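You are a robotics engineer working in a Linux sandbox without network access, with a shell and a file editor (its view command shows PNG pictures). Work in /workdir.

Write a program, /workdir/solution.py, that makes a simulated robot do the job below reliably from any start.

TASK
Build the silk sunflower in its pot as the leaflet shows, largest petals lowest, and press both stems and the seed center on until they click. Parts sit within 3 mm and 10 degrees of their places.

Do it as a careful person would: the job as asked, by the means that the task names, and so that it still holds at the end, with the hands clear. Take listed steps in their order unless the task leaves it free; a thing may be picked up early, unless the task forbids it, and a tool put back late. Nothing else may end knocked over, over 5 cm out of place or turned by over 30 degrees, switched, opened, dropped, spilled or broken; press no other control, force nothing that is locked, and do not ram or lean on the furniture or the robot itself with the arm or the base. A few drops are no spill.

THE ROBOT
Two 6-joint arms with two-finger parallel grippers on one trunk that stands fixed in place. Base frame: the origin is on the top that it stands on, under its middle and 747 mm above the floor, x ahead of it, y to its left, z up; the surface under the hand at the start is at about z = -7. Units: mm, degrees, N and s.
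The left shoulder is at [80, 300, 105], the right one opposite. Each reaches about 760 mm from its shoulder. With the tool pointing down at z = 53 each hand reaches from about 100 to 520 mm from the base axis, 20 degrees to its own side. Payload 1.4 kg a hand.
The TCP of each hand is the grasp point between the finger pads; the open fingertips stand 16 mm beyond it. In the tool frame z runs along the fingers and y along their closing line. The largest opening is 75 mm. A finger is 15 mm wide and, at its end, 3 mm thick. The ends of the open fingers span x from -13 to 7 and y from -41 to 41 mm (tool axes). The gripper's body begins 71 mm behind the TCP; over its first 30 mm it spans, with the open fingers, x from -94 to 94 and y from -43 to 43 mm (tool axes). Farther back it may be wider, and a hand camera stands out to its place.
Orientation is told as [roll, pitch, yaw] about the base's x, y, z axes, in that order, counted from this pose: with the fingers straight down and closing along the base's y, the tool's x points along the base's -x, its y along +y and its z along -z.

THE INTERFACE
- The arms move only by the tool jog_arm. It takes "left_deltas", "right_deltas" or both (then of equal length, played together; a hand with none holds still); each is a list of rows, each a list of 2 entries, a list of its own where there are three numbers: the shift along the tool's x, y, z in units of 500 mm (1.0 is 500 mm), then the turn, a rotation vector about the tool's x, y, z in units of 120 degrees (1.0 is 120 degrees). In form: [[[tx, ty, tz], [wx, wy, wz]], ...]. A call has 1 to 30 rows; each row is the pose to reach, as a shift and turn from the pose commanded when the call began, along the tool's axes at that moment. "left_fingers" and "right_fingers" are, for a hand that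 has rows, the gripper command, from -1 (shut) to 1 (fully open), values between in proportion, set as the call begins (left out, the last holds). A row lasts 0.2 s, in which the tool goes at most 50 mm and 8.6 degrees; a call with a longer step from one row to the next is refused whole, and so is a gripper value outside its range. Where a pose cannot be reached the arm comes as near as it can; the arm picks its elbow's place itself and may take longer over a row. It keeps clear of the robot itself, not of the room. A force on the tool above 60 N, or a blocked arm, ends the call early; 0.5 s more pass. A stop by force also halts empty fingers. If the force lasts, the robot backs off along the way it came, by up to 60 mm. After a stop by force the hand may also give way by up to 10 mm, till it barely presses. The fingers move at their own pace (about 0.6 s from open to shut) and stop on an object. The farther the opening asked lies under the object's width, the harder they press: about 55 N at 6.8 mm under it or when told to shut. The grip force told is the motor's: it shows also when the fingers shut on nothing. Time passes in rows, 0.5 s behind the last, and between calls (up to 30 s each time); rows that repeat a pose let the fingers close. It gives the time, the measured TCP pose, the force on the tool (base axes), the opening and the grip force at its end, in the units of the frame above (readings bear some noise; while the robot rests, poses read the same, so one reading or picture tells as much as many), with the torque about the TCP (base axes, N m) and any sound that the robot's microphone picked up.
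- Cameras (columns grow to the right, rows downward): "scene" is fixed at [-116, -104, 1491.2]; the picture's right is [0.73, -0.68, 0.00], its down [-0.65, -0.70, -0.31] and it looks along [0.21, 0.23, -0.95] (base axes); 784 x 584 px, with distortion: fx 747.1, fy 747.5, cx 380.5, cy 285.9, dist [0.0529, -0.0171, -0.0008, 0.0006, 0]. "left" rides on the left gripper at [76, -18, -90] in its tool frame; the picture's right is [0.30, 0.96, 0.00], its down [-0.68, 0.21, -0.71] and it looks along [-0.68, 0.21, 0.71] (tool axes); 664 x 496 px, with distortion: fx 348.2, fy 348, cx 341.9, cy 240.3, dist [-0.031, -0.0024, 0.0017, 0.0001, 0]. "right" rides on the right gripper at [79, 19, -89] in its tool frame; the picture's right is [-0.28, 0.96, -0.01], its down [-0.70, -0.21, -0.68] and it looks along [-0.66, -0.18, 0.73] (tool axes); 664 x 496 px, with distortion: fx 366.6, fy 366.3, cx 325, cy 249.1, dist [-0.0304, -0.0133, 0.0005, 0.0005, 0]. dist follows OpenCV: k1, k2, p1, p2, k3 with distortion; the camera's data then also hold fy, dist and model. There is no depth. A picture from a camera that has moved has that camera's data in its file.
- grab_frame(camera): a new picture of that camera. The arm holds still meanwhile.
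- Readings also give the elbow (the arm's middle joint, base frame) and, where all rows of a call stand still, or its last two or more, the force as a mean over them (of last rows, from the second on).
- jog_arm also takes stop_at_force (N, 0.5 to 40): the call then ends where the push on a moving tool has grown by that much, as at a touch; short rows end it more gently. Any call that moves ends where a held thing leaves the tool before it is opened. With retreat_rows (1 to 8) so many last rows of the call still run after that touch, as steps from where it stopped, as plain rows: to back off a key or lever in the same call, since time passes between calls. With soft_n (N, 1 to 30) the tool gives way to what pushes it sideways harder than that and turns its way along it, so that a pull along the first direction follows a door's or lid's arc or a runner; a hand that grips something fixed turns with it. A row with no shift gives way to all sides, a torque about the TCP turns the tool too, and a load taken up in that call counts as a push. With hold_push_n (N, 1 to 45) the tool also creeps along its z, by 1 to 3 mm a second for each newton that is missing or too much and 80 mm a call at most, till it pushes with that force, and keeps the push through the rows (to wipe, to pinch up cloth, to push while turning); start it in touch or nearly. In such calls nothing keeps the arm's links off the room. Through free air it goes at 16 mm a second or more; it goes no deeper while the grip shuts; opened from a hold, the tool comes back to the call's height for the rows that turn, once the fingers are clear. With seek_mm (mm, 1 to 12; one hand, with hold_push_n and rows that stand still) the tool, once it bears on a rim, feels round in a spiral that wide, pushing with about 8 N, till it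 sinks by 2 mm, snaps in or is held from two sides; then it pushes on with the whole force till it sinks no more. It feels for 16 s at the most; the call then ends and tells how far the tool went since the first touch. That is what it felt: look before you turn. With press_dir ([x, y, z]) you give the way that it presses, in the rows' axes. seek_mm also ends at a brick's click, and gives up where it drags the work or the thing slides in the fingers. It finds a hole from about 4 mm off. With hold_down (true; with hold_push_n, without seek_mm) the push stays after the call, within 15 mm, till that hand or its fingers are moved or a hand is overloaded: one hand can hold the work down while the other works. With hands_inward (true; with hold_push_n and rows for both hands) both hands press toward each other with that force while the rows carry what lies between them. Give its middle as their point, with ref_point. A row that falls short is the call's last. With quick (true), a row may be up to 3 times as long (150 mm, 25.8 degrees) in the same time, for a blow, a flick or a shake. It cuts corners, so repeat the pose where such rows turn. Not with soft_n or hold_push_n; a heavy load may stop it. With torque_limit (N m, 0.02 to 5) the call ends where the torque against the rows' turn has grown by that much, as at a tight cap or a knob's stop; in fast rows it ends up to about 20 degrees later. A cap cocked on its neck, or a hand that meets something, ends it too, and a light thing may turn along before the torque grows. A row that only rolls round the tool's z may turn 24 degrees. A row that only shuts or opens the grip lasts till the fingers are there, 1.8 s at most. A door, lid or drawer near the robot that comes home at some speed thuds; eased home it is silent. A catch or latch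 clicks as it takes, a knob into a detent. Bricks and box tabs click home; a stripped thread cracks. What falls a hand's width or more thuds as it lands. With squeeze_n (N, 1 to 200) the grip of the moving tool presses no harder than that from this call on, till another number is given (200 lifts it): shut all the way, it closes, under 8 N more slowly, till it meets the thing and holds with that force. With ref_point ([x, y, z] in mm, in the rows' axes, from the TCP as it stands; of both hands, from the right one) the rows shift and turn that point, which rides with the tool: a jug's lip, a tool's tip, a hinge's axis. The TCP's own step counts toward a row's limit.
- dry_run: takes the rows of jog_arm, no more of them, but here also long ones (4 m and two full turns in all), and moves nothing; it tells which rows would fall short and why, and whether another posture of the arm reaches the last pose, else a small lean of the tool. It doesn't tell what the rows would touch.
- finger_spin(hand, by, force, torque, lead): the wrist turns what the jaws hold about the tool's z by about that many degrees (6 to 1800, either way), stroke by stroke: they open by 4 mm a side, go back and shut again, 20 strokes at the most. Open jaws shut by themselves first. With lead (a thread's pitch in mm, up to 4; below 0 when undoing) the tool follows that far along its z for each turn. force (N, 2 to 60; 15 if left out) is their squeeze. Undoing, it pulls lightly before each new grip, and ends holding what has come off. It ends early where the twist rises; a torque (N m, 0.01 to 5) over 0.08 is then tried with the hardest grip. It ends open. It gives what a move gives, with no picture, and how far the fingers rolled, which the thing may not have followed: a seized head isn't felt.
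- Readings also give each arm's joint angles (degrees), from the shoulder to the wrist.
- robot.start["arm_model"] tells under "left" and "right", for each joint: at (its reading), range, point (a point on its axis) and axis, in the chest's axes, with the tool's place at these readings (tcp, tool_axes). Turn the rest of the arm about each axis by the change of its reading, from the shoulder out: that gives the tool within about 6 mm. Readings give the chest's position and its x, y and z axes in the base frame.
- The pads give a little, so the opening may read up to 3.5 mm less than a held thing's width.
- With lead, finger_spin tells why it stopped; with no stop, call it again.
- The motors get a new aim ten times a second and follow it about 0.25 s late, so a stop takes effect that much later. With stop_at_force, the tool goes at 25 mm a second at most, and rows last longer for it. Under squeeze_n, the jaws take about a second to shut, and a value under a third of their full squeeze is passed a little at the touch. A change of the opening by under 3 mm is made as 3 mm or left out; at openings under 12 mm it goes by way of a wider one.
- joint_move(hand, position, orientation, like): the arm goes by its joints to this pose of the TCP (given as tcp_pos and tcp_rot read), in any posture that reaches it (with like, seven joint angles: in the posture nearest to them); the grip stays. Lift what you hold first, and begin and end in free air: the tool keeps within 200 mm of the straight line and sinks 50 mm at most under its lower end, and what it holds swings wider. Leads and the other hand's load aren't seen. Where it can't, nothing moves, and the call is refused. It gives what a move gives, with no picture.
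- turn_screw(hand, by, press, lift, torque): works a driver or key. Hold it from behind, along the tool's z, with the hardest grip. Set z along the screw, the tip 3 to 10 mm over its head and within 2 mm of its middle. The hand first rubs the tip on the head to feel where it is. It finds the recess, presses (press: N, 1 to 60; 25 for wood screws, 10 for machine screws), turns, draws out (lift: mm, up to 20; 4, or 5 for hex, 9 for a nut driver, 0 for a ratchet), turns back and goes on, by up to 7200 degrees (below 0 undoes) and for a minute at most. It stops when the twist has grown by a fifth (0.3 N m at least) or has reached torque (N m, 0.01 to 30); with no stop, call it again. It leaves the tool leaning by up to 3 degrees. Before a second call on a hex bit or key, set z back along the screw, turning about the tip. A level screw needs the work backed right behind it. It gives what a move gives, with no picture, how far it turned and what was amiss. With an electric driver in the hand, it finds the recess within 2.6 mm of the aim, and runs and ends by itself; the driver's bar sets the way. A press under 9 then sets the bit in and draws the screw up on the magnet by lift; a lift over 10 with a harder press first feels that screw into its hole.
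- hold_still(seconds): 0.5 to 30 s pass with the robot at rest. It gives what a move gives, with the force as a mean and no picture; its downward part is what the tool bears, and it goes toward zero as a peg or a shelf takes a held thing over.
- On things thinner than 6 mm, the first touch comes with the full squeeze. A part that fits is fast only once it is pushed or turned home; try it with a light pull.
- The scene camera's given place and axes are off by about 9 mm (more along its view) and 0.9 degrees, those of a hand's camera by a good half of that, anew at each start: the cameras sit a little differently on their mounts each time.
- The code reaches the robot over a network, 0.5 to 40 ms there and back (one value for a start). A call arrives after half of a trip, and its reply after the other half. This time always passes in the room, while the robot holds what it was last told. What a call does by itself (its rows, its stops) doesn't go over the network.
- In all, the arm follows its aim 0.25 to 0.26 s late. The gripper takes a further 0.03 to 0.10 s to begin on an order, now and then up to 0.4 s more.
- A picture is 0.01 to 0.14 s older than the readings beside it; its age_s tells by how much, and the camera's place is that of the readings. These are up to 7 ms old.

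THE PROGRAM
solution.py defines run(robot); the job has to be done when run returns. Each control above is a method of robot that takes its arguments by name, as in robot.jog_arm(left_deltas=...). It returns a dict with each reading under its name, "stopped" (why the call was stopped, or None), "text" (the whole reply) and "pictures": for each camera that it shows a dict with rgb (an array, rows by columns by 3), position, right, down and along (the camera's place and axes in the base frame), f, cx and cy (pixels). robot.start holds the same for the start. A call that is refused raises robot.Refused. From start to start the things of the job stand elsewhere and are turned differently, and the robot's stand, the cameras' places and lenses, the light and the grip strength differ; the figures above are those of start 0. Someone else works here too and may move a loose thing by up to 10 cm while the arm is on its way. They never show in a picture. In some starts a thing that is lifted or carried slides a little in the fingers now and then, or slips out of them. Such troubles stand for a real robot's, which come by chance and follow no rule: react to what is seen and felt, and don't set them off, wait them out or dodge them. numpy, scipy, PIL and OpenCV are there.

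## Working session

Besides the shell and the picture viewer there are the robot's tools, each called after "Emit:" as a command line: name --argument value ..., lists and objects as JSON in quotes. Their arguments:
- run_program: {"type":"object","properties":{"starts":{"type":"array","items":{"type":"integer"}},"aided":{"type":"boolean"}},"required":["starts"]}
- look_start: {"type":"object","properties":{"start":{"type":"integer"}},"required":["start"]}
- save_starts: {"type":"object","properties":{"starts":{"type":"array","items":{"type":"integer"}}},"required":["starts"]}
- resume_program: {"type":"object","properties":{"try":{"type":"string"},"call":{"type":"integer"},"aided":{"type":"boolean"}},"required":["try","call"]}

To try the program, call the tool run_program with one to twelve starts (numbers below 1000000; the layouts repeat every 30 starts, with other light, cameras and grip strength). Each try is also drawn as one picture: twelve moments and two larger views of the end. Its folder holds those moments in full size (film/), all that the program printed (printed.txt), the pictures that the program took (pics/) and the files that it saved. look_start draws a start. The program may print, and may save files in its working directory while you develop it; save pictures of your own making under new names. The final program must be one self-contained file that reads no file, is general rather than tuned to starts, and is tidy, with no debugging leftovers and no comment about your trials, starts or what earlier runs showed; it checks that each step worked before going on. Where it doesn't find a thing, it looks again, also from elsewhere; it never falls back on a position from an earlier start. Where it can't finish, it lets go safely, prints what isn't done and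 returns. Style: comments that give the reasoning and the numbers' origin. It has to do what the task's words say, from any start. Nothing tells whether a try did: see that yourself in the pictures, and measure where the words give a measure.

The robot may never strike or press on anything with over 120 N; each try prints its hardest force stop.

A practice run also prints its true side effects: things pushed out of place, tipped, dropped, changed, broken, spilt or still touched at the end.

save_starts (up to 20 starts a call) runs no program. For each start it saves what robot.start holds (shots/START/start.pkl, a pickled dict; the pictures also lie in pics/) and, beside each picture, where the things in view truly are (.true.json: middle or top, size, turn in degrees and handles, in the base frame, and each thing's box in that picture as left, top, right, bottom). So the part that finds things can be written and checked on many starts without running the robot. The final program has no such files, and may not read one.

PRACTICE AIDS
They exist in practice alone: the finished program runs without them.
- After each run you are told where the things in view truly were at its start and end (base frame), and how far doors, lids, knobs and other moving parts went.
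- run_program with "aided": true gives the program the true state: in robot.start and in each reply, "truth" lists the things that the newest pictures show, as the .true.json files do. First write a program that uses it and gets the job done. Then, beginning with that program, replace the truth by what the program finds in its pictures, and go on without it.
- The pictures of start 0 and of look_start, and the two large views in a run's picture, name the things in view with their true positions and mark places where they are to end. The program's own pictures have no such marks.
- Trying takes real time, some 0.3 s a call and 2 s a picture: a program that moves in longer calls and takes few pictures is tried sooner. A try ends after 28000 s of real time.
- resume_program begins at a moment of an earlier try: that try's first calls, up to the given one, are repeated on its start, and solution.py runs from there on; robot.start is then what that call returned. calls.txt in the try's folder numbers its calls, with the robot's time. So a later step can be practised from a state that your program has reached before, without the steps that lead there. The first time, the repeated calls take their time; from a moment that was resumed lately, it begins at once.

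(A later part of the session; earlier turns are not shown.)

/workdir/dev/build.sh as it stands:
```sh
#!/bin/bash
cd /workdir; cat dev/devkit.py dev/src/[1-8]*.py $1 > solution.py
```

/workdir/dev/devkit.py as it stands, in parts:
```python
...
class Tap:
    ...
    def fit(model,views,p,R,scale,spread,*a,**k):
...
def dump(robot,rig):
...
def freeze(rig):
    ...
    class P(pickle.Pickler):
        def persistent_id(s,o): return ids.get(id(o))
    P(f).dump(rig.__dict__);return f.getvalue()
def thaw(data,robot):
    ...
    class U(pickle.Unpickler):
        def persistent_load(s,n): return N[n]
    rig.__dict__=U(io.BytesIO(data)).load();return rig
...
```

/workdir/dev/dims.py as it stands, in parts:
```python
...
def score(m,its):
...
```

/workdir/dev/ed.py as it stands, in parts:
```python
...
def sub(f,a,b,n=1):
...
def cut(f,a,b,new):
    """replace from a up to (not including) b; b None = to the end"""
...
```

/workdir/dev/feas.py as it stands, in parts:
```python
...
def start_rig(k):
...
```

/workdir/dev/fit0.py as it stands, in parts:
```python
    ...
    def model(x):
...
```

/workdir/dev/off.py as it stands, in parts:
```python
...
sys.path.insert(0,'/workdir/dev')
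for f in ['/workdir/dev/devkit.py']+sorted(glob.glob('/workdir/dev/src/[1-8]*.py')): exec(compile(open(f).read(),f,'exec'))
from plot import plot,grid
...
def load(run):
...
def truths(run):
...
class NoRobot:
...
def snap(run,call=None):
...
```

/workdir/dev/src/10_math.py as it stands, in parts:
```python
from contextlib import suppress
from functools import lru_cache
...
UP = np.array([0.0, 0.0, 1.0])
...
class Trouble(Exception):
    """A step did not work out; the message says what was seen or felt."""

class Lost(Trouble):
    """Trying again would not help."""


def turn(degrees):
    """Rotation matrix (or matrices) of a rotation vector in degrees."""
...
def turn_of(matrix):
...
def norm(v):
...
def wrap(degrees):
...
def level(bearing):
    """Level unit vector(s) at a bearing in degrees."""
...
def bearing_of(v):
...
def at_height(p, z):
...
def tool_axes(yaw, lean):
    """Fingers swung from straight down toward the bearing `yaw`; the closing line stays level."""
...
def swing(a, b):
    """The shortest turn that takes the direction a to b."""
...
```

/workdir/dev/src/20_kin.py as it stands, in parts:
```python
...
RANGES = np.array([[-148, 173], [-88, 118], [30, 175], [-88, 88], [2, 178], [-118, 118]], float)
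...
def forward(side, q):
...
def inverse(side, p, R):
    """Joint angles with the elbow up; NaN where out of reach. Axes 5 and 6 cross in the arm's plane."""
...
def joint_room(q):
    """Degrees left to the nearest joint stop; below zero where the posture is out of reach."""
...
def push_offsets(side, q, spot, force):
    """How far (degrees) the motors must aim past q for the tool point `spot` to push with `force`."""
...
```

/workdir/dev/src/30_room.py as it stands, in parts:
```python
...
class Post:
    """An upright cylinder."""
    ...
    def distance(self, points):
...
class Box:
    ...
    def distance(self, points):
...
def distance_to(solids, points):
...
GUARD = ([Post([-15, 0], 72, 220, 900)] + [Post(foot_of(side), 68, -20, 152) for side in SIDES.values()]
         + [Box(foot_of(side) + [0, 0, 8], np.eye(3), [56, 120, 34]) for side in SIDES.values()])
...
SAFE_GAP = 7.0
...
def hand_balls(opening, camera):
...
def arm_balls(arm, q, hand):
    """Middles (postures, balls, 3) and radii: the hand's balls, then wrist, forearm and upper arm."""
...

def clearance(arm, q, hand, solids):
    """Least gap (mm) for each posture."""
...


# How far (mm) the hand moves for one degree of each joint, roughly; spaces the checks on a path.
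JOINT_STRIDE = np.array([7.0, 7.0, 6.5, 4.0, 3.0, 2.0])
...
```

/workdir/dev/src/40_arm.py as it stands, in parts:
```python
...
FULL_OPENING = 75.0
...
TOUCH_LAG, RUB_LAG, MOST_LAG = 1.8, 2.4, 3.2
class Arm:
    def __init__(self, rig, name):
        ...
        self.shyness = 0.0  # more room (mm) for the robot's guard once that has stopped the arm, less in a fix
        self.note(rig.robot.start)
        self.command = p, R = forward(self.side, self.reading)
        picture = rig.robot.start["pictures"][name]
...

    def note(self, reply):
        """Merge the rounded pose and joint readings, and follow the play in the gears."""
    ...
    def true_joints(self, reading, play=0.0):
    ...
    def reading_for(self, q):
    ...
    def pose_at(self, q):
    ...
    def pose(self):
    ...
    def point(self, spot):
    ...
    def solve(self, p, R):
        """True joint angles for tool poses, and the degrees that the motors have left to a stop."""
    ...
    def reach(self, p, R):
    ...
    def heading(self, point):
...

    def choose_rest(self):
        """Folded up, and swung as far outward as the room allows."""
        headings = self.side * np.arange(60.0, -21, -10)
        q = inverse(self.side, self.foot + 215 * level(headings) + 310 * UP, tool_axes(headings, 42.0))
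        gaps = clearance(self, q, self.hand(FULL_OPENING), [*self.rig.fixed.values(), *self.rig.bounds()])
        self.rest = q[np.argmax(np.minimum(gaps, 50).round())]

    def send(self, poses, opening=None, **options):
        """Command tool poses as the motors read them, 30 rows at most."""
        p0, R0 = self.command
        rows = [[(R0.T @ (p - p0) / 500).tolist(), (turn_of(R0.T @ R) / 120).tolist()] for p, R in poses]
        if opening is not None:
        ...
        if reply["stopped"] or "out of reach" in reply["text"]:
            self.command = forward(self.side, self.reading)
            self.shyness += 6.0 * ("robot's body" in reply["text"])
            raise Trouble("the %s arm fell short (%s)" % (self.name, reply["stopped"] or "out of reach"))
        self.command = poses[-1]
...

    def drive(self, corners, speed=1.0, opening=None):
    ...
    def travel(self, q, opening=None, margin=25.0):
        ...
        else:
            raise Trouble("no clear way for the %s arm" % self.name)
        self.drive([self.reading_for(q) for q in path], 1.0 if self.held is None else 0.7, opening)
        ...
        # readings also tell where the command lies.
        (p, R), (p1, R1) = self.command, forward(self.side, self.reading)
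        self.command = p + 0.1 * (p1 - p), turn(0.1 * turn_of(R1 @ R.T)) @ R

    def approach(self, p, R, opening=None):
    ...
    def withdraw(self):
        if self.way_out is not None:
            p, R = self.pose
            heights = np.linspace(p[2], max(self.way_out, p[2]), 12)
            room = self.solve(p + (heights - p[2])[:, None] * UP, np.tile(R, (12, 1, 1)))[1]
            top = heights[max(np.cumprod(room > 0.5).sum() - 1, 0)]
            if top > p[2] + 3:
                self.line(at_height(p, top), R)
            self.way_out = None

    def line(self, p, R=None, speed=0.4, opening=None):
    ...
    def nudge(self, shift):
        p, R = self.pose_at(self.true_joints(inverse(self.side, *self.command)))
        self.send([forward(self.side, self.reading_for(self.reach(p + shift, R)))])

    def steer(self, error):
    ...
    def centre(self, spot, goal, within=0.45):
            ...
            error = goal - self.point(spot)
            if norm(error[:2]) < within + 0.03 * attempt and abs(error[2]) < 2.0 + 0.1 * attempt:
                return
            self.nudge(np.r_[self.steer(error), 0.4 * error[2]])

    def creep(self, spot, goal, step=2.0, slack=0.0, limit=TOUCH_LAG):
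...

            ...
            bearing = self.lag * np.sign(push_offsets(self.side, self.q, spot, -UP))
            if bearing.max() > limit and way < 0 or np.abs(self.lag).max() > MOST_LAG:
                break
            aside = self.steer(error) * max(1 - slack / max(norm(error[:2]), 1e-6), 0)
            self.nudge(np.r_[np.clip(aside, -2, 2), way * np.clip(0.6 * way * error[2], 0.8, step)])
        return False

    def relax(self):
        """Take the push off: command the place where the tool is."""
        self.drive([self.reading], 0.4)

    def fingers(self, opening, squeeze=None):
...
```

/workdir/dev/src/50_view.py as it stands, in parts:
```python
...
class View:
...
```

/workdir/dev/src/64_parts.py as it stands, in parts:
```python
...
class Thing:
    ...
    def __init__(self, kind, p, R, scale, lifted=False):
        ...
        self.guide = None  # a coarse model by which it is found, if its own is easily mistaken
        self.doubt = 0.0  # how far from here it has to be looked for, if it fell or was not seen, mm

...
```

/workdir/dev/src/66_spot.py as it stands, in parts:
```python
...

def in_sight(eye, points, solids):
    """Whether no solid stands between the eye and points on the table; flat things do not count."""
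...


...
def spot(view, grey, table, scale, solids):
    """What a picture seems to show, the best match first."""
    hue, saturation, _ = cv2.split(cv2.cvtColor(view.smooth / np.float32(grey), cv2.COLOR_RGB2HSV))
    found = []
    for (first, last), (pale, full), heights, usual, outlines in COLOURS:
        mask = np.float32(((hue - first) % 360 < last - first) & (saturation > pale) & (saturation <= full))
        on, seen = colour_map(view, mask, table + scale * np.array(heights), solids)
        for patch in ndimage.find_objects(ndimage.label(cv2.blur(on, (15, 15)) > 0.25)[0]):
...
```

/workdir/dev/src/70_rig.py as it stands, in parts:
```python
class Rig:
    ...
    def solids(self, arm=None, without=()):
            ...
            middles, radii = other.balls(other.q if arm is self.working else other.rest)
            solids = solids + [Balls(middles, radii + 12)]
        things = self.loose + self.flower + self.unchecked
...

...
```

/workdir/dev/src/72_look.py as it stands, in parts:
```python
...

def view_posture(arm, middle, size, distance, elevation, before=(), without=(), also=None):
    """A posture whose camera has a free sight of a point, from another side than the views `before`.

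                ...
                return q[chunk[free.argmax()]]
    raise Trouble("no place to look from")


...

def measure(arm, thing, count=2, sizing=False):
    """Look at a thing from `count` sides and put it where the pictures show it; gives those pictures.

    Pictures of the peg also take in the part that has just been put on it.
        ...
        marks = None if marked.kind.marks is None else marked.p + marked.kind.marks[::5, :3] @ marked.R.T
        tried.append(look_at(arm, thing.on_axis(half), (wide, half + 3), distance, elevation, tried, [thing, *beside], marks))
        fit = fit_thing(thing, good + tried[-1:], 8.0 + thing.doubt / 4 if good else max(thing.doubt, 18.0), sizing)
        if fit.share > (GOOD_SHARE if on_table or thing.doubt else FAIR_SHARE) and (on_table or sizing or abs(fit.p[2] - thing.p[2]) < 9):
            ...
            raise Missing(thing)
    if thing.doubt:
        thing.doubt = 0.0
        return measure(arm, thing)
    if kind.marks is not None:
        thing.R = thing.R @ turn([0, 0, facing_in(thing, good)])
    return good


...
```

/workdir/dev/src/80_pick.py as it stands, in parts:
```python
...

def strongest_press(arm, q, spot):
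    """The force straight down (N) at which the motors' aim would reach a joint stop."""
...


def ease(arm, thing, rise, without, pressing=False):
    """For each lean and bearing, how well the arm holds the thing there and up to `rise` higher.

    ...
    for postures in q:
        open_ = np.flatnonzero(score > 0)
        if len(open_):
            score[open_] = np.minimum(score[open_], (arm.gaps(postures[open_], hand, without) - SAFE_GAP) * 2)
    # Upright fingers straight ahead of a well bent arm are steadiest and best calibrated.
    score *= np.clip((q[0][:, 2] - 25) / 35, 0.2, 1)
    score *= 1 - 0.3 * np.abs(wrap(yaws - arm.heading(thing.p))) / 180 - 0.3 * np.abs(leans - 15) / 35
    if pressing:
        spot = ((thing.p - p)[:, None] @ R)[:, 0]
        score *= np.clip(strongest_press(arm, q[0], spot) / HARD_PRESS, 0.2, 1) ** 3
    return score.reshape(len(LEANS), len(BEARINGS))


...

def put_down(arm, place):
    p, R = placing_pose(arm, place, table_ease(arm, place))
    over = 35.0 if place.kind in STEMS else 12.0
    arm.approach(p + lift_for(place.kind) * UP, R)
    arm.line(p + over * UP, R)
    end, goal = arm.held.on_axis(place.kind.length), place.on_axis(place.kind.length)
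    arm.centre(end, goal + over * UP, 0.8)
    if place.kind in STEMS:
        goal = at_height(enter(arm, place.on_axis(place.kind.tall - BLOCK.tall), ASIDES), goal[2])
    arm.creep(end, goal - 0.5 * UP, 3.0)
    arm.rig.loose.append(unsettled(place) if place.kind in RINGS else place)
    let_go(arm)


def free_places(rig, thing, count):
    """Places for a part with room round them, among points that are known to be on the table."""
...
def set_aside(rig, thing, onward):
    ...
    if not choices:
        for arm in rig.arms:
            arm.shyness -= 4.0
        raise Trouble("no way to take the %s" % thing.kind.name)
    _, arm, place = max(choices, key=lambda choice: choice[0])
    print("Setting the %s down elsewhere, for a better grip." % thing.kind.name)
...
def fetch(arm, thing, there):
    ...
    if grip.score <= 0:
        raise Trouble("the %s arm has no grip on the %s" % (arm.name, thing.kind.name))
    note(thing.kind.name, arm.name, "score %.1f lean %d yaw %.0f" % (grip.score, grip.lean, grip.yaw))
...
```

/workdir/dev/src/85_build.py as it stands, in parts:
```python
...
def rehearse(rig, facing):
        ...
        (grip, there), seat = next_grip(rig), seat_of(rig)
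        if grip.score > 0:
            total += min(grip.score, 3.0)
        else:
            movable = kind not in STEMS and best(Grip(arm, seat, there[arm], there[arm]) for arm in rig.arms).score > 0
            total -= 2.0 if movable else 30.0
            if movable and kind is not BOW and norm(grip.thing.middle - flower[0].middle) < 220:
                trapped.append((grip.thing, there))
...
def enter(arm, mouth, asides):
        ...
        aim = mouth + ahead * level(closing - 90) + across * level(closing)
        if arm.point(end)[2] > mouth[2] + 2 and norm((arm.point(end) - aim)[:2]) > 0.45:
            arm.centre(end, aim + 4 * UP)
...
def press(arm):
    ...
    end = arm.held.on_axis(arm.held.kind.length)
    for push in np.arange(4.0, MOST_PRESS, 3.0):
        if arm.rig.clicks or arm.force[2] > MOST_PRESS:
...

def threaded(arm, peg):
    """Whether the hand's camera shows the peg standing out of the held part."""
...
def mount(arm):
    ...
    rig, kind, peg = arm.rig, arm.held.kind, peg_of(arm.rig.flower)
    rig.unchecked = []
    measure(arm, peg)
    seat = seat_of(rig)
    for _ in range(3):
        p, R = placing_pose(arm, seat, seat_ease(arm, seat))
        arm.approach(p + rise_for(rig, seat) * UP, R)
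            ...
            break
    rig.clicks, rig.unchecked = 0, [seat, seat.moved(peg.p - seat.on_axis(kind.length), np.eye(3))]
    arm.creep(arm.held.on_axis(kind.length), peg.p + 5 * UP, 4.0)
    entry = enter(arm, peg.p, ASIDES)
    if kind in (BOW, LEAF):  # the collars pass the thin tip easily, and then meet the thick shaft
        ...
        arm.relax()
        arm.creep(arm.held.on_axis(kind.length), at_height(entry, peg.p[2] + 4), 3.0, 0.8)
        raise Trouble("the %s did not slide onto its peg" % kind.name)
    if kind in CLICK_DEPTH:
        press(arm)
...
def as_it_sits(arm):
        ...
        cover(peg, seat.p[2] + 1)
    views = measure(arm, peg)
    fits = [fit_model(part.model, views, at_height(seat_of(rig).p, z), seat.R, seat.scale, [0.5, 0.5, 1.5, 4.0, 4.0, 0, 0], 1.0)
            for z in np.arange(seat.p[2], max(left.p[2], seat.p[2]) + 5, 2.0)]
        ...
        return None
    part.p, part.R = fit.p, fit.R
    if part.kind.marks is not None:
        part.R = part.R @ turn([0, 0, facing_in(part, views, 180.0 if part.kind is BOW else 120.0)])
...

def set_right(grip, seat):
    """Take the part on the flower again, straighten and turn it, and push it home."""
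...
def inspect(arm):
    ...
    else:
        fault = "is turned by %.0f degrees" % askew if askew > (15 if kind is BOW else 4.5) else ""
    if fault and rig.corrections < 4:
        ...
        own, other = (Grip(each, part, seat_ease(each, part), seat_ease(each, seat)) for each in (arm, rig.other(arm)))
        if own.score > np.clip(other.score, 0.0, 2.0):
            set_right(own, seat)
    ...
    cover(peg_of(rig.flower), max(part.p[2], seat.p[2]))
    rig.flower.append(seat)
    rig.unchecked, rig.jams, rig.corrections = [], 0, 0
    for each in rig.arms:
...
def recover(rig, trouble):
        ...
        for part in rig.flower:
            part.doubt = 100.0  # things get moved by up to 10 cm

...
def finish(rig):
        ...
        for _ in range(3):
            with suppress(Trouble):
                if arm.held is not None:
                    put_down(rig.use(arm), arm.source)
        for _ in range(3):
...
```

```bash
cd /workdir && cat dev/ed.py && cat > /tmp/e.py <<'E'
from ed import *
sub('10','from contextlib import suppress','import re\nfrom contextlib import suppress')
sub('10','''class Lost(Trouble):''','''class Cramped(Trouble):
    """No posture or path keeps the wanted room."""


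class Lost(Trouble):''')
# guard on its own
cut('30','def clearance(','# How far (mm) the hand moves','''def clearance(arm, q, hand, solids=()):
    """Least gap (mm) for each posture: to the arm itself, to the robot's guard and to the solids."""
    middles, radii = arm_balls(arm, q, hand)
    count = len(hand)
    own = norm(middles[:, :count, None] - middles[:, None, -5:]) - radii[:count, None] - radii[-5:]
    guard = np.minimum((distance_to(GUARD, middles[:, :-5]) - radii[:-5]).min(1),
                       Post(arm.foot, 85, 60, 170).distance(middles[:, 0]) - radii[0])  # camera and shoulder
    guard = 2 * (guard - arm.shyness) - SAFE_GAP  # it is a margin itself, so half of any more will do
    return np.min([own.min((1, 2)), guard] + [(solid.distance(middles) - radii).min(1) for solid in solids], 0)


''')
cut('40','    def choose_rest','    def send','''    def choose_rest(self):
        """High up, as far to its own side and as little ahead as the room allows."""
        headings, out = (a.ravel() for a in np.meshgrid(self.side * np.arange(-20.0, 81, 10), [215, 270, 330, 390]))
        q = inverse(self.side, self.foot + out[:, None] * level(headings) + 320 * UP, tool_axes(headings, 45.0))
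        hand = self.hand(FULL_OPENING)
        middles, radii = arm_balls(self, q, hand)
        aside, ahead = (self.side * middles[..., 1] - radii).min(1), (middles[..., 0] + radii).max(1)
        gaps = clearance(self, q, hand, [*self.rig.fixed.values(), *self.rig.bounds()])
        self.rest = q[np.argmax(20 * np.minimum(gaps, 50) + np.minimum(aside, 250) - 0.3 * ahead)]

''')
sub('40','''            self.command = forward(self.side, self.reading)
            self.shyness += 6.0 * ("robot's body" in reply["text"])
''','''            # After a stop the command is the measured pose. Else it lies within the row that fell
            # short, which for a short row tells more than the readings do.
            way, row = [self.command, *poses], int((re.findall(r"row (\\d+)", reply["text"]) or [1])[0])
            short = not reply["stopped"] and norm(way[row][0] - way[row - 1][0]) < 8
            self.command = way[row - 1] if short else forward(self.side, self.reading)
            self.trips = 1
            self.shyness += 6.0 * ("would meet" in reply["text"])
''')
sub('40','''        self.note(rig.robot.start)
''','''        self.trips = 1  # free moves since the command was last taken from the readings
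        self.note(rig.robot.start)
''')
sub('40','''            raise Trouble("no clear way''','''            raise Cramped("no clear way''')
sub('40','''        (p, R), (p1, R1) = self.command, forward(self.side, self.reading)
        self.command = p + 0.1 * (p1 - p), turn(0.1 * turn_of(R1 @ R.T)) @ R
''','''        self.trips += 1
        lag = np.clip(self.lag, -TOUCH_LAG, TOUCH_LAG)
        self.command = forward(self.side, self.reading + lag * min(1 - 1 / self.trips, 0.9))
''')
sub('40','''        if self.way_out is not None:
            p, R = self.pose
            heights = np.linspace(p[2], max(self.way_out, p[2]), 12)
''','''        way_out, self.way_out = self.way_out, None
        if way_out is not None:
            p, R = self.pose
            heights = np.linspace(p[2], max(way_out, p[2]), 12)
''')
sub('40','''                self.line(at_height(p, top), R)
            self.way_out = None
''','''                self.line(at_height(p, top), R)
''')
sub('40','''        p, R = self.pose_at(self.true_joints(inverse(self.side, *self.command)))
        self.send([forward(self.side, self.reading_for(self.reach(p + shift, R)))])
''','''        """Shift the command a little; False if the arm is under strain or the motors may not aim there."""
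        p, R = self.pose_at(self.true_joints(inverse(self.side, *self.command)))
        with suppress(Trouble):
            self.send([forward(self.side, self.reading_for(self.reach(p + shift, R)))])
            return np.abs(self.lag).max() < MOST_LAG
        return False
''')
sub('40','''            if norm(error[:2]) < within + 0.03 * attempt and abs(error[2]) < 2.0 + 0.1 * attempt:
                return
            self.nudge(np.r_[self.steer(error), 0.4 * error[2]])
''','''            there = norm(error[:2]) < within + 0.03 * attempt and abs(error[2]) < 2.0 + 0.1 * attempt
            if there or not self.nudge(np.r_[self.steer(error), np.clip(0.4 * error[2], -3, 3)]):
                return
''')
sub('40','''            if bearing.max() > limit and way < 0 or np.abs(self.lag).max() > MOST_LAG:
                break
            aside = self.steer(error) * max(1 - slack / max(norm(error[:2]), 1e-6), 0)
            self.nudge(np.r_[np.clip(aside, -2, 2), way * np.clip(0.6 * way * error[2], 0.8, step)])
''','''            aside = self.steer(error) * max(1 - slack / max(norm(error[:2]), 1e-6), 0)
            shift = np.r_[np.clip(aside, -2, 2), way * np.clip(0.6 * way * error[2], 0.8, step)]
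            if way < 0 and bearing.max() > limit or not self.nudge(shift):
                break
''')
sub('40','''        self.drive([self.reading], 0.4)
''','''        with suppress(Trouble):
            self.drive([self.reading], 0.4)
''')
sub('70','radii + 12)]','radii + 25 + arm.shyness)]')
sub('64','''        self.doubt = 0.0 ''','''        self.views = []  # the pictures in which it was measured, until it is touched
        self.doubt = 0.0 ''')
sub('72','raise Trouble("no place to look from")','raise Cramped("no place to look from")')
sub('72','''def measure(arm, thing, count=2, sizing=False):
    """Look at a thing from `count` sides and put it where the pictures show it; gives those pictures.
''','''def measure(arm, thing, count=2, sizing=False, earlier=()):
    """Look at a thing from `count` sides and put it where these and the `earlier` pictures show it.
''')
sub('72','''fit = fit_thing(thing, good + tried[-1:], 8.0''','''fit = fit_thing(thing, [*earlier, *good, tried[-1]], 8.0''')
sub('72','''distance, elevation, tried, [thing, *beside], marks))''','''distance, elevation,
                             [*earlier, *tried], [thing, *beside], marks))''')
sub('72','''    if thing.doubt:
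        thing.doubt = 0.0
        return measure(arm, thing)
    if kind.marks is not None:
        thing.R = thing.R @ turn([0, 0, facing_in(thing, good)])
    return good
''','''    thing.views = good
    if thing.doubt:
        thing.doubt = 0.0
        measure(arm, thing)
    elif kind.marks is not None:
        thing.R = thing.R @ turn([0, 0, facing_in(thing, good)])
''')
cut('80','def strongest_press','def ease','''def strongest_press(arm, q, spot, hand):
    """The force straight down (N) up to which the motors' aim stays within the stops and the guard."""
    pushes = np.linspace(0, HARD_PRESS, 7)[1:]
    aims = q + np.multiply.outer(pushes, push_offsets(arm.side, q, spot, -UP))
    allowed = [(joint_room(arm.reading_for(aim)) > 0) & (clearance(arm, aim, hand) > SAFE_GAP) for aim in aims]
    return pushes[0] * np.cumprod(allowed, 0).sum(0)


''')
sub('80','''    if pressing:
        spot = ((thing.p - p)[:, None] @ R)[:, 0]
        score *= np.clip(strongest_press(arm, q[0], spot) / HARD_PRESS, 0.2, 1) ** 3
''','''    open_ = np.flatnonzero(score > 0)
    if pressing and len(open_):
        spot = ((thing.p - p)[:, None] @ R)[open_, 0]
        score[open_] *= np.maximum(strongest_press(arm, q[0][open_], spot, hand) / HARD_PRESS, 0.2) ** 3
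''')
cut('80','def put_down','def free_places','''def put_down(arm, place):
    """Lower the held part until the table bears it; a ring may stay standing on its drooped petals."""
    kind = place.kind
    p, R = placing_pose(arm, place, table_ease(arm, place))
    arm.approach(p + lift_for(kind) * UP, R)
    end, goal = arm.held.on_axis(kind.length), place.on_axis(kind.length)
    if kind in STEMS:
        goal = at_height(enter(arm, place.on_axis(kind.tall - BLOCK.tall), ASIDES), goal[2])
    arm.creep(end, goal - 0.5 * UP, 4.0)
    arm.rig.loose.append(unsettled(place) if kind in RINGS else place)
    let_go(arm)


''')
sub('80','''        for arm in rig.arms:
            arm.shyness -= 4.0
        raise Trouble("no way to take''','''        raise Cramped("no way to take''')
sub('80','''raise Trouble("the %s arm has no grip''','''raise Cramped("the %s arm has no grip''')
sub('85','''        if arm.point(end)[2] > mouth[2] + 2 and''','''        if arm.point(end)[2] > mouth[2] + 6:
            arm.creep(end, aim + 5 * UP, 4.0)
        if arm.point(end)[2] > mouth[2] + 2 and''')
sub('85','''    arm.creep(arm.held.on_axis(kind.length), peg.p + 5 * UP, 4.0)
''','')
cut('85','    for push in np.arange(4.0','def threaded','''    with suppress(Trouble):  # the robot's guard may end it sooner
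        for push in np.arange(4.0, MOST_PRESS, 3.0):
            if arm.rig.clicks or arm.force[2] > MOST_PRESS:
                break
            aim = arm.reading + push_offsets(arm.side, arm.q, end, -push * UP)
            arm.drive([np.clip(aim, RANGES[:, 0] + 0.3, RANGES[:, 1] - 0.3)], 0.5)
            note("   press", push, arm.force.round(1), arm.rig.clicks)


''')
sub('85','''    rig.unchecked = []
    measure(arm, peg)
    seat''','''    rig.unchecked, earlier, peg.views = [], peg.views, []
    if earlier:  # the part hides much now, so this look is mainly to see that the pot is still there
        with suppress(Cramped):
            measure(arm, peg, 1, earlier=earlier)
    else:
        measure(arm, peg)
    peg.views, seat''')
sub('85','''    peg.views, seat = seat_of(rig)
''','''    peg.views, seat = [], seat_of(rig)
''')
sub('85','''        arm.creep(arm.held.on_axis(kind.length), at_height(entry, peg.p[2] + 4), 3.0, 0.8)
        raise Trouble("the %s did not slide onto its peg" % kind.name)
''','''        if arm.creep(arm.held.on_axis(kind.length), at_height(entry, peg.p[2] + 4), 3.0, 0.8):
            raise Trouble("the %s did not slide onto its peg" % kind.name)
''')
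sub('85','''    views = measure(arm, peg)
''','''    measure(arm, peg)
    views = peg.views
''')
sub('85','''    rig.flower.append(seat)
''','''    seat.views = part.views
    rig.flower.append(seat)
''')
sub('85','''    for arm in rig.arms:
        if arm.held is not None:
            arm.fingers(0.0)''','''    for arm in rig.arms:
        arm.shyness -= 3.0 * isinstance(trouble, Cramped)
        if arm.held is not None:
            arm.fingers(0.0)''')
sub('85','''            part.doubt = 100.0 ''','''            part.views, part.doubt = [], 100.0 ''')
sub('85','''        if grip.score > 0:
            fetch(rig.use(grip.arm), grip.thing, there[grip.arm])
''','''        if grip.score > 0:
            arm, peg = rig.use(grip.arm), peg_of(rig.flower)
            if not any(view.arm is arm for view in peg.views):
                measure(arm, peg)
            fetch(arm, grip.thing, there[arm])
''')
E
PYTHONPATH=dev python3 /tmp/e.py; cat dev/feas.py
```

```text
import glob
def sub(f,a,b,n=1):
    f=f if '/' in f else glob.glob('/workdir/dev/src/%s*'%f)[0]
    s=open(f).read();assert a in s,(f,a);open(f,'w').write(s.replace(a,b,n))
def cut(f,a,b,new):
    """replace from a up to (not including) b; b None = to the end"""
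    f=f if '/' in f else glob.glob('/workdir/dev/src/%s*'%f)[0]
    s=open(f).read();i=s.index(a);j=len(s) if b is None else s.index(b,i+1);open(f,'w').write(s[:i]+new+s[j:])
exec(open('/workdir/dev/off.py').read())
def start_rig(k):
    st=pickle.load(open(f'shots/{k}/start.pkl','rb'));T={}
    for f in glob.glob(f'shots/{k}/pics/*.true.json'):
        j=json.load(open(f));j=j if isinstance(j,list) else j[[x for x in j if isinstance(j[x],list)][0]]
        for t in j: T[t['name'],tuple(t['centre'])]=t
    st['truth']=list(T.values());rig=Rig(types.SimpleNamespace(start=st));truth_things(rig);rig.scale=rig.flower[0].scale
    rig.places+=[t.middle for t in rig.loose];rig.widen(max([440]+[t.p[1]+t.kind.reach+30 for t in rig.loose]))
    for kind in ORDER:
        if kind in lacking(rig,ORDER) and kind not in STEMS: rig.loose.append(free_places(rig,Thing(kind,UP,np.eye(3),1),1)[0])
    return rig
if __name__=='__main__':
  for k in map(int,sys.argv[1:]):
    rig=start_rig(k);out=[];t=time.time()
    if lacking(rig,ORDER): print(k,'stems unknown');continue
    for kind in ORDER[1:]:
        if kind is BOW: tot,rig.facing,trapped=max(rehearse(rig,f) for f in np.arange(0.,360,20))
        g,there=next_grip(rig);out.append('%s%3.1f/%2d'%(g.arm.name[0],g.score,g.lean) if g.score>0 else '   X   ');rig.loose.remove(g.thing);rig.flower.append(seat_of(rig))
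    print('%2d'%k,rig.flower[0].p[:2],'%3.0f'%rig.facing,' '.join(out),[x[0].kind.name for x in trapped],'%.0fs'%(time.time()-t),flush=True)
```

```bash
cd /workdir && cat > /tmp/e.py <<'E'
from ed import *
sub('72','thing.views = good','thing.views = [*earlier, *good]')
cut('85','    rig.unchecked, earlier, peg.views','    for _ in range(3):\n        p, R = placing','''    rig.unchecked = []
    if peg.views:  # the part hides much now, so this look is mainly to see that the pot is still there
        with suppress(Cramped):
            measure(arm, peg, 1, earlier=peg.views)
    else:
        measure(arm, peg)
    seat = seat_of(rig)
''')
sub('85','''    rig.clicks, rig.unchecked = 0, [seat,''','''    rig.clicks, peg.views = 0, []
    rig.unchecked = [seat,''')
sub('85','''        arm.shyness -= 3.0 * isinstance(trouble, Cramped)
''','''        arm.shyness = max(arm.shyness - 3.0 * isinstance(trouble, Cramped), -12.0)
''')
# the snapshots must not carry pictures
sub('dev/devkit.py',"def persistent_id(s,o): return ids.get(id(o))","def persistent_id(s,o): return '@none' if isinstance(o,list) and o and isinstance(o[0],View) else ids.get(id(o))")
sub('dev/devkit.py',"def persistent_load(s,n): return N[n]","def persistent_load(s,n): return [] if n=='@none' else N[n]")
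E
PYTHONPATH=dev python3 /tmp/e.py; cat > dev/facing_cases.py <<'E'
"""collect the inputs of facing_in from recorded inspections and pick-ups"""
exec(open('/workdir/dev/off.py').read())
cases=[]
for run in sorted(glob.glob('runs/02[589]_*'))+sorted(glob.glob('runs/03*')):
    if not os.path.exists(run+'/snaps.pkl'): continue
    S=pickle.load(open(run+'/snaps.pkl','rb'));d=pickle.load(open(run+'/dump.pkl','rb'));T=truths(run);calls=sorted(S)+[1e9]
    for c,nxt in zip(calls,calls[1:]):
        try: rig=thaw(S[c],NoRobot())
        except Exception as e: print(run,e);break
        if not rig.unchecked or any(a.held is not None for a in rig.arms) or rig.unchecked[0].kind.marks is None: continue
        arm=rig.working;ids=[i for i,r in enumerate(d['views']) if c<r['call']<=nxt and r['arm']==arm.name]
        for t in rig.flower+rig.loose:
            for k,v in dict(guide=None,doubt=0.,views=[],lean=1.5).items(): t.__dict__.setdefault(k,v)
        if rig.flower[0].doubt: continue
        def look_at(arm,*a,**k):
            if not ids: raise Trouble('out')
            i=ids.pop(0);r=d['views'][i];arm.play,arm.width=r['play'],r['width'];v=View(dict(r['picture'],rgb=cv2.imread(run+'/v%03d.png'%i)[...,::-1]),arm);v.index=i;return v
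        def facing_in(thing,views,*a,**k):
            key='bow' if thing.kind is BOW else 'silk';ts=[t for k,L in T if c<=k<=d['views'][views[-1].index]['call'] for t in L if key in t['name']]
            t=min(ts,key=lambda t:norm((t['centre']-thing.p+7*UP)*[1,1,10]));cases.append((run,c,[v.index for v in views],thing.kind.name,thing.p,thing.R,thing.scale,t['yaw']));return 0.
        try: as_it_sits(arm)
        except Trouble as e: print(run,c,e)
pickle.dump(cases,open('/tmp/facing.pkl','wb'));print(len(cases))
E
python3 dev/facing_cases.py; cat > dev/facing_test.py <<'E'
exec(open('/workdir/dev/off.py').read())
def cases():
    last=None
    for run,c,ids,name,p,R,s,yaw in pickle.load(open('/tmp/facing.pkl','rb')):
        if run!=last: S=pickle.load(open(run+'/snaps.pkl','rb'));d=pickle.load(open(run+'/dump.pkl','rb'));last=run
        rig=thaw(S[c],NoRobot());arm=rig.working;V=[]
        for i in ids:
            r=d['views'][i];arm.play,arm.width=r['play'],r['width'];V.append(View(dict(r['picture'],rgb=cv2.imread(run+'/v%03d.png'%i)[...,::-1]),arm))
        yield run[5:],c,Thing(BOW if name=='bow' else LEAF,p,R,s,True),V,yaw
if __name__=='__main__':
    out={'bow':[],'leaf':[]}
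    for run,c,t,V,yaw in cases():
        e=[wrap(bearing_of((t.R@turn([0,0,facing_in(t,W)]))[:,0])-yaw) for W in (V,V[:1],V[1:])];out[t.kind.name].append(e)
        if abs(e[0])>4: print(run,c,t.kind.name,np.round(e))
    for k,v in out.items(): v=np.array(v);print(k,v[:,0].round().astype(int),'single bad',(np.abs(v[:,1:])>8).sum(),'of',v[:,1:].size)
E
python3 dev/facing_test.py
```

```text
runs/025_start10 329 the lower stem is not where it was
runs/025_start3 474 the lower stem is not where it was
runs/028_start8 607 the lower stem is not where it was
runs/029_start24 451 the lower stem is not where it was
61
029_start20 418 leaf [ 46. -11.  10.]
029_start20 584 leaf [-4.  5. -5.]
029_start3 308 bow [4. 6. 2.]
bow [-1 -1 -1  3  3 -1 -2  1  1 -3  1  3 -2 -1  0  2 -3  0  4 -2] single bad 5 of 40
leaf [-1 -3 -2  0  1  2  2  3  1  0 -1  4  0  0  3  1 -1  0  0  1 -2  1 -1  2  0 -1 -1 46  3 -1 -4  4  2  0 -1  0  2  3  3 -1 -2] single bad 5 of 82
```

```bash
cd /workdir && cat > /tmp/a.py <<'E'
__name__='x'
exec(open('dev/facing_test.py').read())
C=list(cases())
def f2(thing,views,mode,tips,around=180.,pen=0.0):
    turns=np.arange(-around,around+.5,1.0);marks=thing.kind.marks;best=[]
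    for tip in tips:
        R=thing.R@turn(np.multiply.outer(turns,UP))@turn([0,tip,0])
        if mode[1]: R=turn([0,0,thing.facing])@turn(np.multiply.outer(turns,UP))@turn([0,tip+(5 if thing.kind is LEAF else 0),0])
        points=thing.p+thing.scale*marks[:,:3]@R.transpose(0,2,1);score=-pen*np.abs(turns)-1e-3*abs(tip)
        for view in views:
            c=colours_at(view,view.pixels(points))
            if mode[0]=='tint': col=np.clip(thing.kind.model.tint(c)/.15-.7,0,1)
            else:
                h,s,_=cv2.split(cv2.cvtColor(c/np.float32(view.arm.rig.grey[view.arm]),cv2.COLOR_RGB2HSV));(a,b),(pale,full)=[x for x in COLOURS if thing.kind in x[-1]][0][:2]
                col=((h-a)%360<b-a)&(s>pale)
            score=score+((col-.5)*view.shows(points)*marks[:,3]).sum(1)
        score=ndimage.gaussian_filter1d(score,2.5);k=score.argmax();best.append((score[k],bearing_of(R[k][:,0]),tip))
    return max(best)[1]
for mode in (('tint',0),('hue',0),('hue',1),('tint',1)):
  for tips in ([0],[-6,-4,-2,0,2,4,6]):
    s=''
    for kind in (BOW,LEAF):
        e=np.array([[wrap(f2(t,W,mode,tips,120.)-yaw) for W in (V,V[:1],V[1:])] for run,c,t,V,yaw in C if t.kind is kind])
        s+=' %s rms %.1f worst %s single bad %d |'%(kind.name,np.sqrt(np.mean(np.minimum(e[:,0]**2,100))),np.sort(np.abs(e[:,0]))[-3:].round(),(np.abs(e[:,1:])>8).sum())
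    print(mode,len(tips),s)
E
python3 /tmp/a.py
```

```text
('tint', 0) 1  bow rms 2.1 worst [3. 3. 4.] single bad 5 | leaf rms 2.5 worst [ 4.  4. 46.] single bad 4 |
('tint', 0) 7  bow rms 2.6 worst [4. 5. 6.] single bad 6 | leaf rms 2.3 worst [4. 5. 8.] single bad 4 |
('hue', 0) 1  bow rms 1.9 worst [3. 4. 4.] single bad 4 | leaf rms 1.9 worst [4. 4. 4.] single bad 1 |
('hue', 0) 7  bow rms 2.4 worst [3. 5. 5.] single bad 4 | leaf rms 1.8 worst [4. 4. 5.] single bad 2 |
('hue', 1) 1  bow rms 1.7 worst [2. 3. 4.] single bad 4 | leaf rms 1.7 worst [3. 3. 5.] single bad 0 |
('hue', 1) 7  bow rms 2.6 worst [5. 5. 6.] single bad 3 | leaf rms 1.6 worst [3. 3. 4.] single bad 1 |
('tint', 1) 1  bow rms 2.0 worst [3. 3. 4.] single bad 6 | leaf rms 1.9 worst [3. 4. 5.] single bad 1 |
('tint', 1) 7  bow rms 2.6 worst [4. 5. 6.] single bad 5 | leaf rms 1.8 worst [3. 4. 5.] single bad 3 |
```

```bash
cd /workdir && cat > /tmp/e.py <<'E'
from ed import *
sub('66','''def in_sight(eye''','''def has_colour(colours, grey, kind):
    """Whether a picture's colours are those of a kind of part."""
    (first, last), (pale, full) = next(colour[:2] for colour in COLOURS if kind in colour[-1])
    hue, saturation, _ = cv2.split(cv2.cvtColor(colours / np.float32(grey), cv2.COLOR_RGB2HSV))
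    return ((hue - first) % 360 < last - first) & (saturation > pale) & (saturation <= full)


def in_sight(eye''')
cut('66','''    hue, saturation, _ = cv2.split(cv2.cvtColor(view.smooth''','''        on, seen = colour_map''','''    found = []
    for _, _, heights, usual, outlines in COLOURS:
        mask = np.float32(has_colour(view.smooth, grey, next(iter(outlines))))
''')
cut('72','def facing_in','def measure','''def facing_in(thing, views, droop=0.0):
    """The turn about its axis (degrees) that best lays a leaf's or the bow's marks on its colour."""
    turns, marks = np.arange(-180.0, 180), thing.kind.marks
    axes = thing.R @ turn(np.multiply.outer(turns, UP)) @ turn([0, droop, 0])
    points = thing.p + thing.scale * marks[:, :3] @ axes.transpose(0, 2, 1)
    score = -0.02 * np.abs(turns)  # where little of it is in sight, it stays as it was thought to be
    for view in views:
        coloured = has_colour(colours_at(view, view.pixels(points)), view.arm.rig.grey[view.arm], thing.kind)
        score = score + ((coloured - 0.5) * view.shows(points) * marks[:, 3]).sum(1)
    return turns[np.argmax(ndimage.gaussian_filter1d(score, 2.5, mode="wrap"))]


''')
cut('85','''    part.p, part.R = fit.p, fit.R
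''','''def set_right''','''    part.p = fit.p
    if part.kind.marks is not None:  # a leaf's weight tips it by 5 degrees
        part.R = part.R @ turn([0, 0, facing_in(part, views, 5.0 * (part.kind is LEAF))])
    part.R = swing(UP, fit.R[:, 2]) @ part.R
    return part


''')
sub('85','askew > (15 if kind is BOW else 4.5)','askew > (15 if kind is BOW else 5)')
E
PYTHONPATH=dev python3 /tmp/e.py; (python3 dev/feas.py 3 8 14 20 24 > /tmp/f1.txt 2>&1 &  python3 dev/feas.py 26 27 12 7 13 > /tmp/f2.txt 2>&1; wait); sleep 5; cat /tmp/f1.txt /tmp/f2.txt; cat > /tmp/a.py <<'E'
exec(open('dev/off.py').read())
for r in ('029_start3','029_start24','029_start20','029_start26'):
    rig=snap(r,200)
    for a in rig.arms:
        old=a.rest;a.choose_rest();print(r,a.name,rig.wall.round() if hasattr(rig.wall,'round') else rig.wall,old.round(),a.rest.round(),forward(a.side,a.rest)[0].round(),clearance(a,a.rest[None],a.hand(75),[*rig.fixed.values(),*rig.bounds()]))
rig.fixed['leaflet']=Box([600, -145, 55], turn([0, 22, 0]), [185, 605, 165]);rig.wall=440
for a in rig.arms: a.choose_rest();print(a.rest.round(),forward(a.side,a.rest)[0].round(),clearance(a,a.rest[None],a.hand(75),[*rig.fixed.values(),*rig.bounds()]))
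E
python3 /tmp/a.py
```

```text
 3 [ 201. -193.] 340 r7.1/15 r3.5/15 r6.2/20 r6.5/25 l6.2/40 r6.4/35 r6.2/40 l5.9/45 l5.2/45    X    ['seed center'] 20s
 8 [150. -92.] 200 r7.6/15 r6.6/25 r7.0/15 r5.2/15 l6.9/30 l6.2/40 r6.1/40 l6.1/35 r6.2/40 r2.0/35 [] 20s
14 [264. 260.] 320 l7.5/15 l5.0/40 l7.1/15 l7.6/15 l6.8/30 l6.6/35 l6.3/40 l4.9/35 l6.6/35 l2.0/35 [] 20s
20 [184. 193.] 120 r6.9/30 r5.7/40 r5.0/35 r5.4/45 r6.2/40 l5.9/40 l4.0/40 l5.9/45 l6.3/40 r5.9/45 [] 18s
24 [ 263. -206.] 100 r7.7/15 r3.5/35 r5.0/25 r5.6/25 r6.7/30 r6.6/30 r6.2/40 r2.2/50 r1.0/25 r3.8/35 [] 19s
26 [ 118. -110.] 280 l7.1/25 r3.7/30 r7.4/15 r6.5/15 l6.7/30 l6.4/35 l6.4/35 l6.4/35 l5.9/40 r2.0/35 [] 20s
27 [147. -41.] 120 r8.0/15 r7.0/20 l7.6/15 l7.1/25 r7.3/25 l6.5/35 r6.6/35 l6.6/30 l6.9/30    X    ['seed center'] 23s
12 [175.  70.] 140 r8.0/15 r0.5/30 l7.1/15 r6.2/20 l7.3/25 l6.9/30 l6.5/35 l6.6/35 l6.6/35 r6.7/30 [] 23s
 7 [295. 157.] 260 l8.0/15 r3.1/40 r5.8/35 l6.7/20 r5.7/40 l7.3/25 l7.0/30 l6.5/30 l6.2/40 l7.0/25 [] 23s
13 [321.  51.] 340 l8.0/15    X    l7.6/15 r5.0/40 l7.1/25 l6.9/30 r6.6/35 l6.7/30 l6.9/30 r6.5/35 [] 23s
029_start3 left 554.0 [-40. -26.  85.  78.  90.  -0.] [-10. -27.  85.  77.  90.  -0.] [272. 337. 320.] [110.19]
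029_start3 right 554.0 [-60. -26.  85.  78.  90.  -0.] [-80.  -6.  73.  69.  90.  -0.] [ 117. -625.  320.] [142.23]
029_start24 left 440.0 [  0. -26.  85.  78.  90.   0.] [  0. -27.  85.  77.  90.   0.] [275. 300. 320.] [73.65]
029_start24 right 440.0 [-60. -26.  85.  78.  90.  -0.] [-80.  -6.  73.  69.  90.  -0.] [ 117. -625.  320.] [149.27]
029_start20 left 609.0 [-60. -26.  85.  78.  90.  -0.] [-10. -27.  85.  77.  90.  -0.] [272. 337. 320.] [105.69]
029_start20 right 609.0 [-60. -26.  85.  78.  90.  -0.] [-80.  -6.  73.  69.  90.  -0.] [ 117. -625.  320.] [152.88]
029_start26 left 440.0 [  0. -26.  85.  78.  90.   0.] [  0. -27.  85.  77.  90.   0.] [275. 300. 320.] [70.81]
029_start26 right 440.0 [-60. -26.  85.  78.  90.  -0.] [-80.  -6.  73.  69.  90.  -0.] [ 117. -625.  320.] [148.34]
[  0. -27.  85.  77.  90.   0.] [275. 300. 320.] [70.81]
[-80.  -6.  73.  69.  90.  -0.] [ 117. -625.  320.] [148.34]
```

```bash
cd /workdir && cat > /tmp/a.py <<'E'
import glob,re
for f in sorted(glob.glob('runs/02[2-9]*/notes.txt')):
    L=open(f).read().split('\n');out=[];cur=''
    for l in L:
        m=re.match(r'(lower stem|upper stem|seed center) (left|right) score',l)
        if m: cur=m[1][:4]
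        m=re.match(r'\s+press ([\d.]+) \[.* (-?[\d.]+) *\] 1',l)
        if m: out.append('%s %s/%s'%(cur,m[1],m[2]))
        if re.match(r'\s+down .*clicks 1',l): out.append(cur+' early')
    print(f[5:-10],out)
E
python3 /tmp/a.py
```

```text
025_start10 ['lowe 10.0/8.6', 'uppe 4.0/3.2', 'seed early']
025_start11 ['lowe 13.0/12.2', 'uppe 13.0/12.', 'seed 25.0/19.3']
025_start2 ['lowe 16.0/14.8', 'uppe 28.0/25.5']
025_start24 ['lowe 28.0/26.7', 'uppe 28.0/26.8']
025_start3 ['lowe 7.0/6.6']
025_start4 ['lowe 28.0/22.7', 'uppe 19.0/16.6', 'seed 19.0/16.4']
028_start13 []
028_start20 ['lowe 10.0/9.5']
028_start24 []
028_start26 ['lowe early']
028_start3 ['lowe 10.0/9.8']
028_start5 ['lowe 19.0/17.5']
028_start7 ['lowe 7.0/6.', 'uppe early', 'seed 34.0/32.3']
028_start8 ['lowe 28.0/25.2', 'uppe 19.0/18.3', 'seed 13.0/13.4']
029_start12 ['lowe 22.0/20.4', 'uppe 25.0/22.6', 'seed 28.0/24.2']
029_start13 ['lowe 22.0/20.3', 'uppe 28.0/24.3', 'seed 4.0/4.1']
029_start20 ['lowe 7.0/3.', 'uppe 10.0/8.1']
029_start24 ['lowe 28.0/27.1', 'uppe 31.0/30.3']
029_start26 ['lowe early', 'uppe 13.0/12.2', 'seed 22.0/17.9']
029_start27 ['lowe early', 'uppe 10.0/10.7', 'seed 34.0/30.5']
029_start3 ['lowe 10.0/9.5', 'uppe 7.0/8.7', 'seed 7.0/7.5']
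029_start5 ['lowe 16.0/16.8', 'uppe 13.0/13.4', 'seed 13.0/13.3']
```

```bash
cd /workdir && cat > /tmp/a.py <<'E'
__name__='x'
exec(open('dev/feas.py').read())
for k in range(30):
    rig=start_rig(k);rig.loose=[t for t in rig.loose if t.kind is BLOCK]
    for kind in ORDER[1:-1]: rig.flower.append(seat_of(rig))
    seat=seat_of(rig);s='%2d %s'%(k,seat.p[:2].round())
    best_=0
    for arm in rig.arms:
        e=ease(arm,seat,rise_for(rig,seat),[t for t in rig.flower if t.kind in STEMS]).ravel();i=np.flatnonzero(e>0)
        if not len(i): s+='  %s none'%arm.name;continue
        leans,yaws=(a.ravel()[i] for a in np.meshgrid(LEANS,BEARINGS+seat.facing,indexing='ij'));p,R=grip_pose(seat,yaws,leans);q,_=arm.solve(p,R);spot=((seat.p-p)[:,None]@R)[:,0]
        hand=hand_balls(49,arm.told_mount[0]);off=push_offsets(arm.side,q,spot,-UP);F=np.arange(1,55)
        J=np.array([joint_room(arm.reading_for(q+f*off))>0 for f in F]).cumprod(0).sum(0);Gd=np.array([clearance(arm,q+f*off,hand)>SAFE_GAP for f in F]).cumprod(0).sum(0)
        b=np.minimum(J,Gd).argmax();s+='  %s r=%.0f J%d G%d lean %d dyaw %.0f (maxJ %d)'%(arm.name,norm((seat.p-arm.foot)[:2]),J[b],Gd[b],leans[b],wrap(yaws[b]-arm.heading(seat.p)),J.max());best_=max(best_,min(J[b],Gd[b]))
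    if best_<50 or k in (8,26): print(s)
E
python3 /tmp/a.py
```

```text
 5 [288. 319.]  left r=229 J42 G47 lean 50 dyaw 35 (maxJ 42)  right none
 8 [150. -92.]  left r=402 J54 G54 lean 50 dyaw -43 (maxJ 54)  right r=227 J38 G42 lean 50 dyaw 23 (maxJ 38)
 9 [299. 207.]  left r=256 J49 G54 lean 50 dyaw -49 (maxJ 49)  right r=561 J47 G54 lean 50 dyaw 15 (maxJ 47)
14 [264. 260.]  left r=208 J37 G39 lean 50 dyaw -29 (maxJ 37)  right none
24 [ 263. -206.]  left r=545 J49 G54 lean 50 dyaw -12 (maxJ 49)  right r=224 J40 G40 lean 50 dyaw 25 (maxJ 40)
26 [ 118. -110.]  left r=414 J54 G54 lean 45 dyaw -38 (maxJ 54)  right r=199 J34 G38 lean 50 dyaw 27 (maxJ 34)
```

```bash
cd /workdir && cat > /tmp/e.py <<'E'
from ed import *
sub('80','pushes = np.linspace(0, HARD_PRESS, 7)[1:]','pushes = np.linspace(19, HARD_PRESS, 9)')
sub('80','return pushes[0] * np.cumprod(allowed, 0).sum(0)','return np.r_[15, pushes][np.cumprod(allowed, 0).sum(0)]')
sub('80','np.maximum(strongest_press(arm, q[0][open_], spot, hand) / HARD_PRESS, 0.2) ** 3','(strongest_press(arm, q[0][open_], spot, hand) / HARD_PRESS) ** 5')
sub('85','own.score > np.clip(other.score, 0.0, 2.0)','own.score > np.clip(other.score, 0.0, 4.0 if kind in CLICK_DEPTH else 2.0)')
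E
PYTHONPATH=dev python3 /tmp/e.py; (python3 dev/feas.py 8 14 > /tmp/f1.txt 2>&1 &  python3 dev/feas.py 26 24 > /tmp/f2.txt 2>&1; wait); sleep 3; cat /tmp/f1.txt /tmp/f2.txt; dev/build.sh dev/e9.py
```

```text
 8 [150. -92.] 200 r7.6/15 r6.6/25 r7.0/15 r5.2/15 l6.9/30 l6.2/40 r6.1/40 l6.1/35 r6.2/40 r1.9/40 [] 22s
14 [264. 260.] 320 l7.5/15 l5.0/40 l7.1/15 l7.6/15 l6.8/30 l6.6/35 l6.3/40 l4.9/35 l6.6/35 l1.8/45 [] 21s
26 [ 118. -110.] 280 l7.1/25 r3.7/30 r7.4/15 r6.5/15 l6.7/30 l6.4/35 l6.4/35 l6.4/35 l5.9/40 r1.3/35 [] 21s
24 [ 263. -206.] 100 r7.7/15 r3.5/35 r5.0/25 r5.6/25 r6.7/30 r6.6/30 r6.2/40 r2.2/50 r1.0/25 r2.8/45 [] 20s
```

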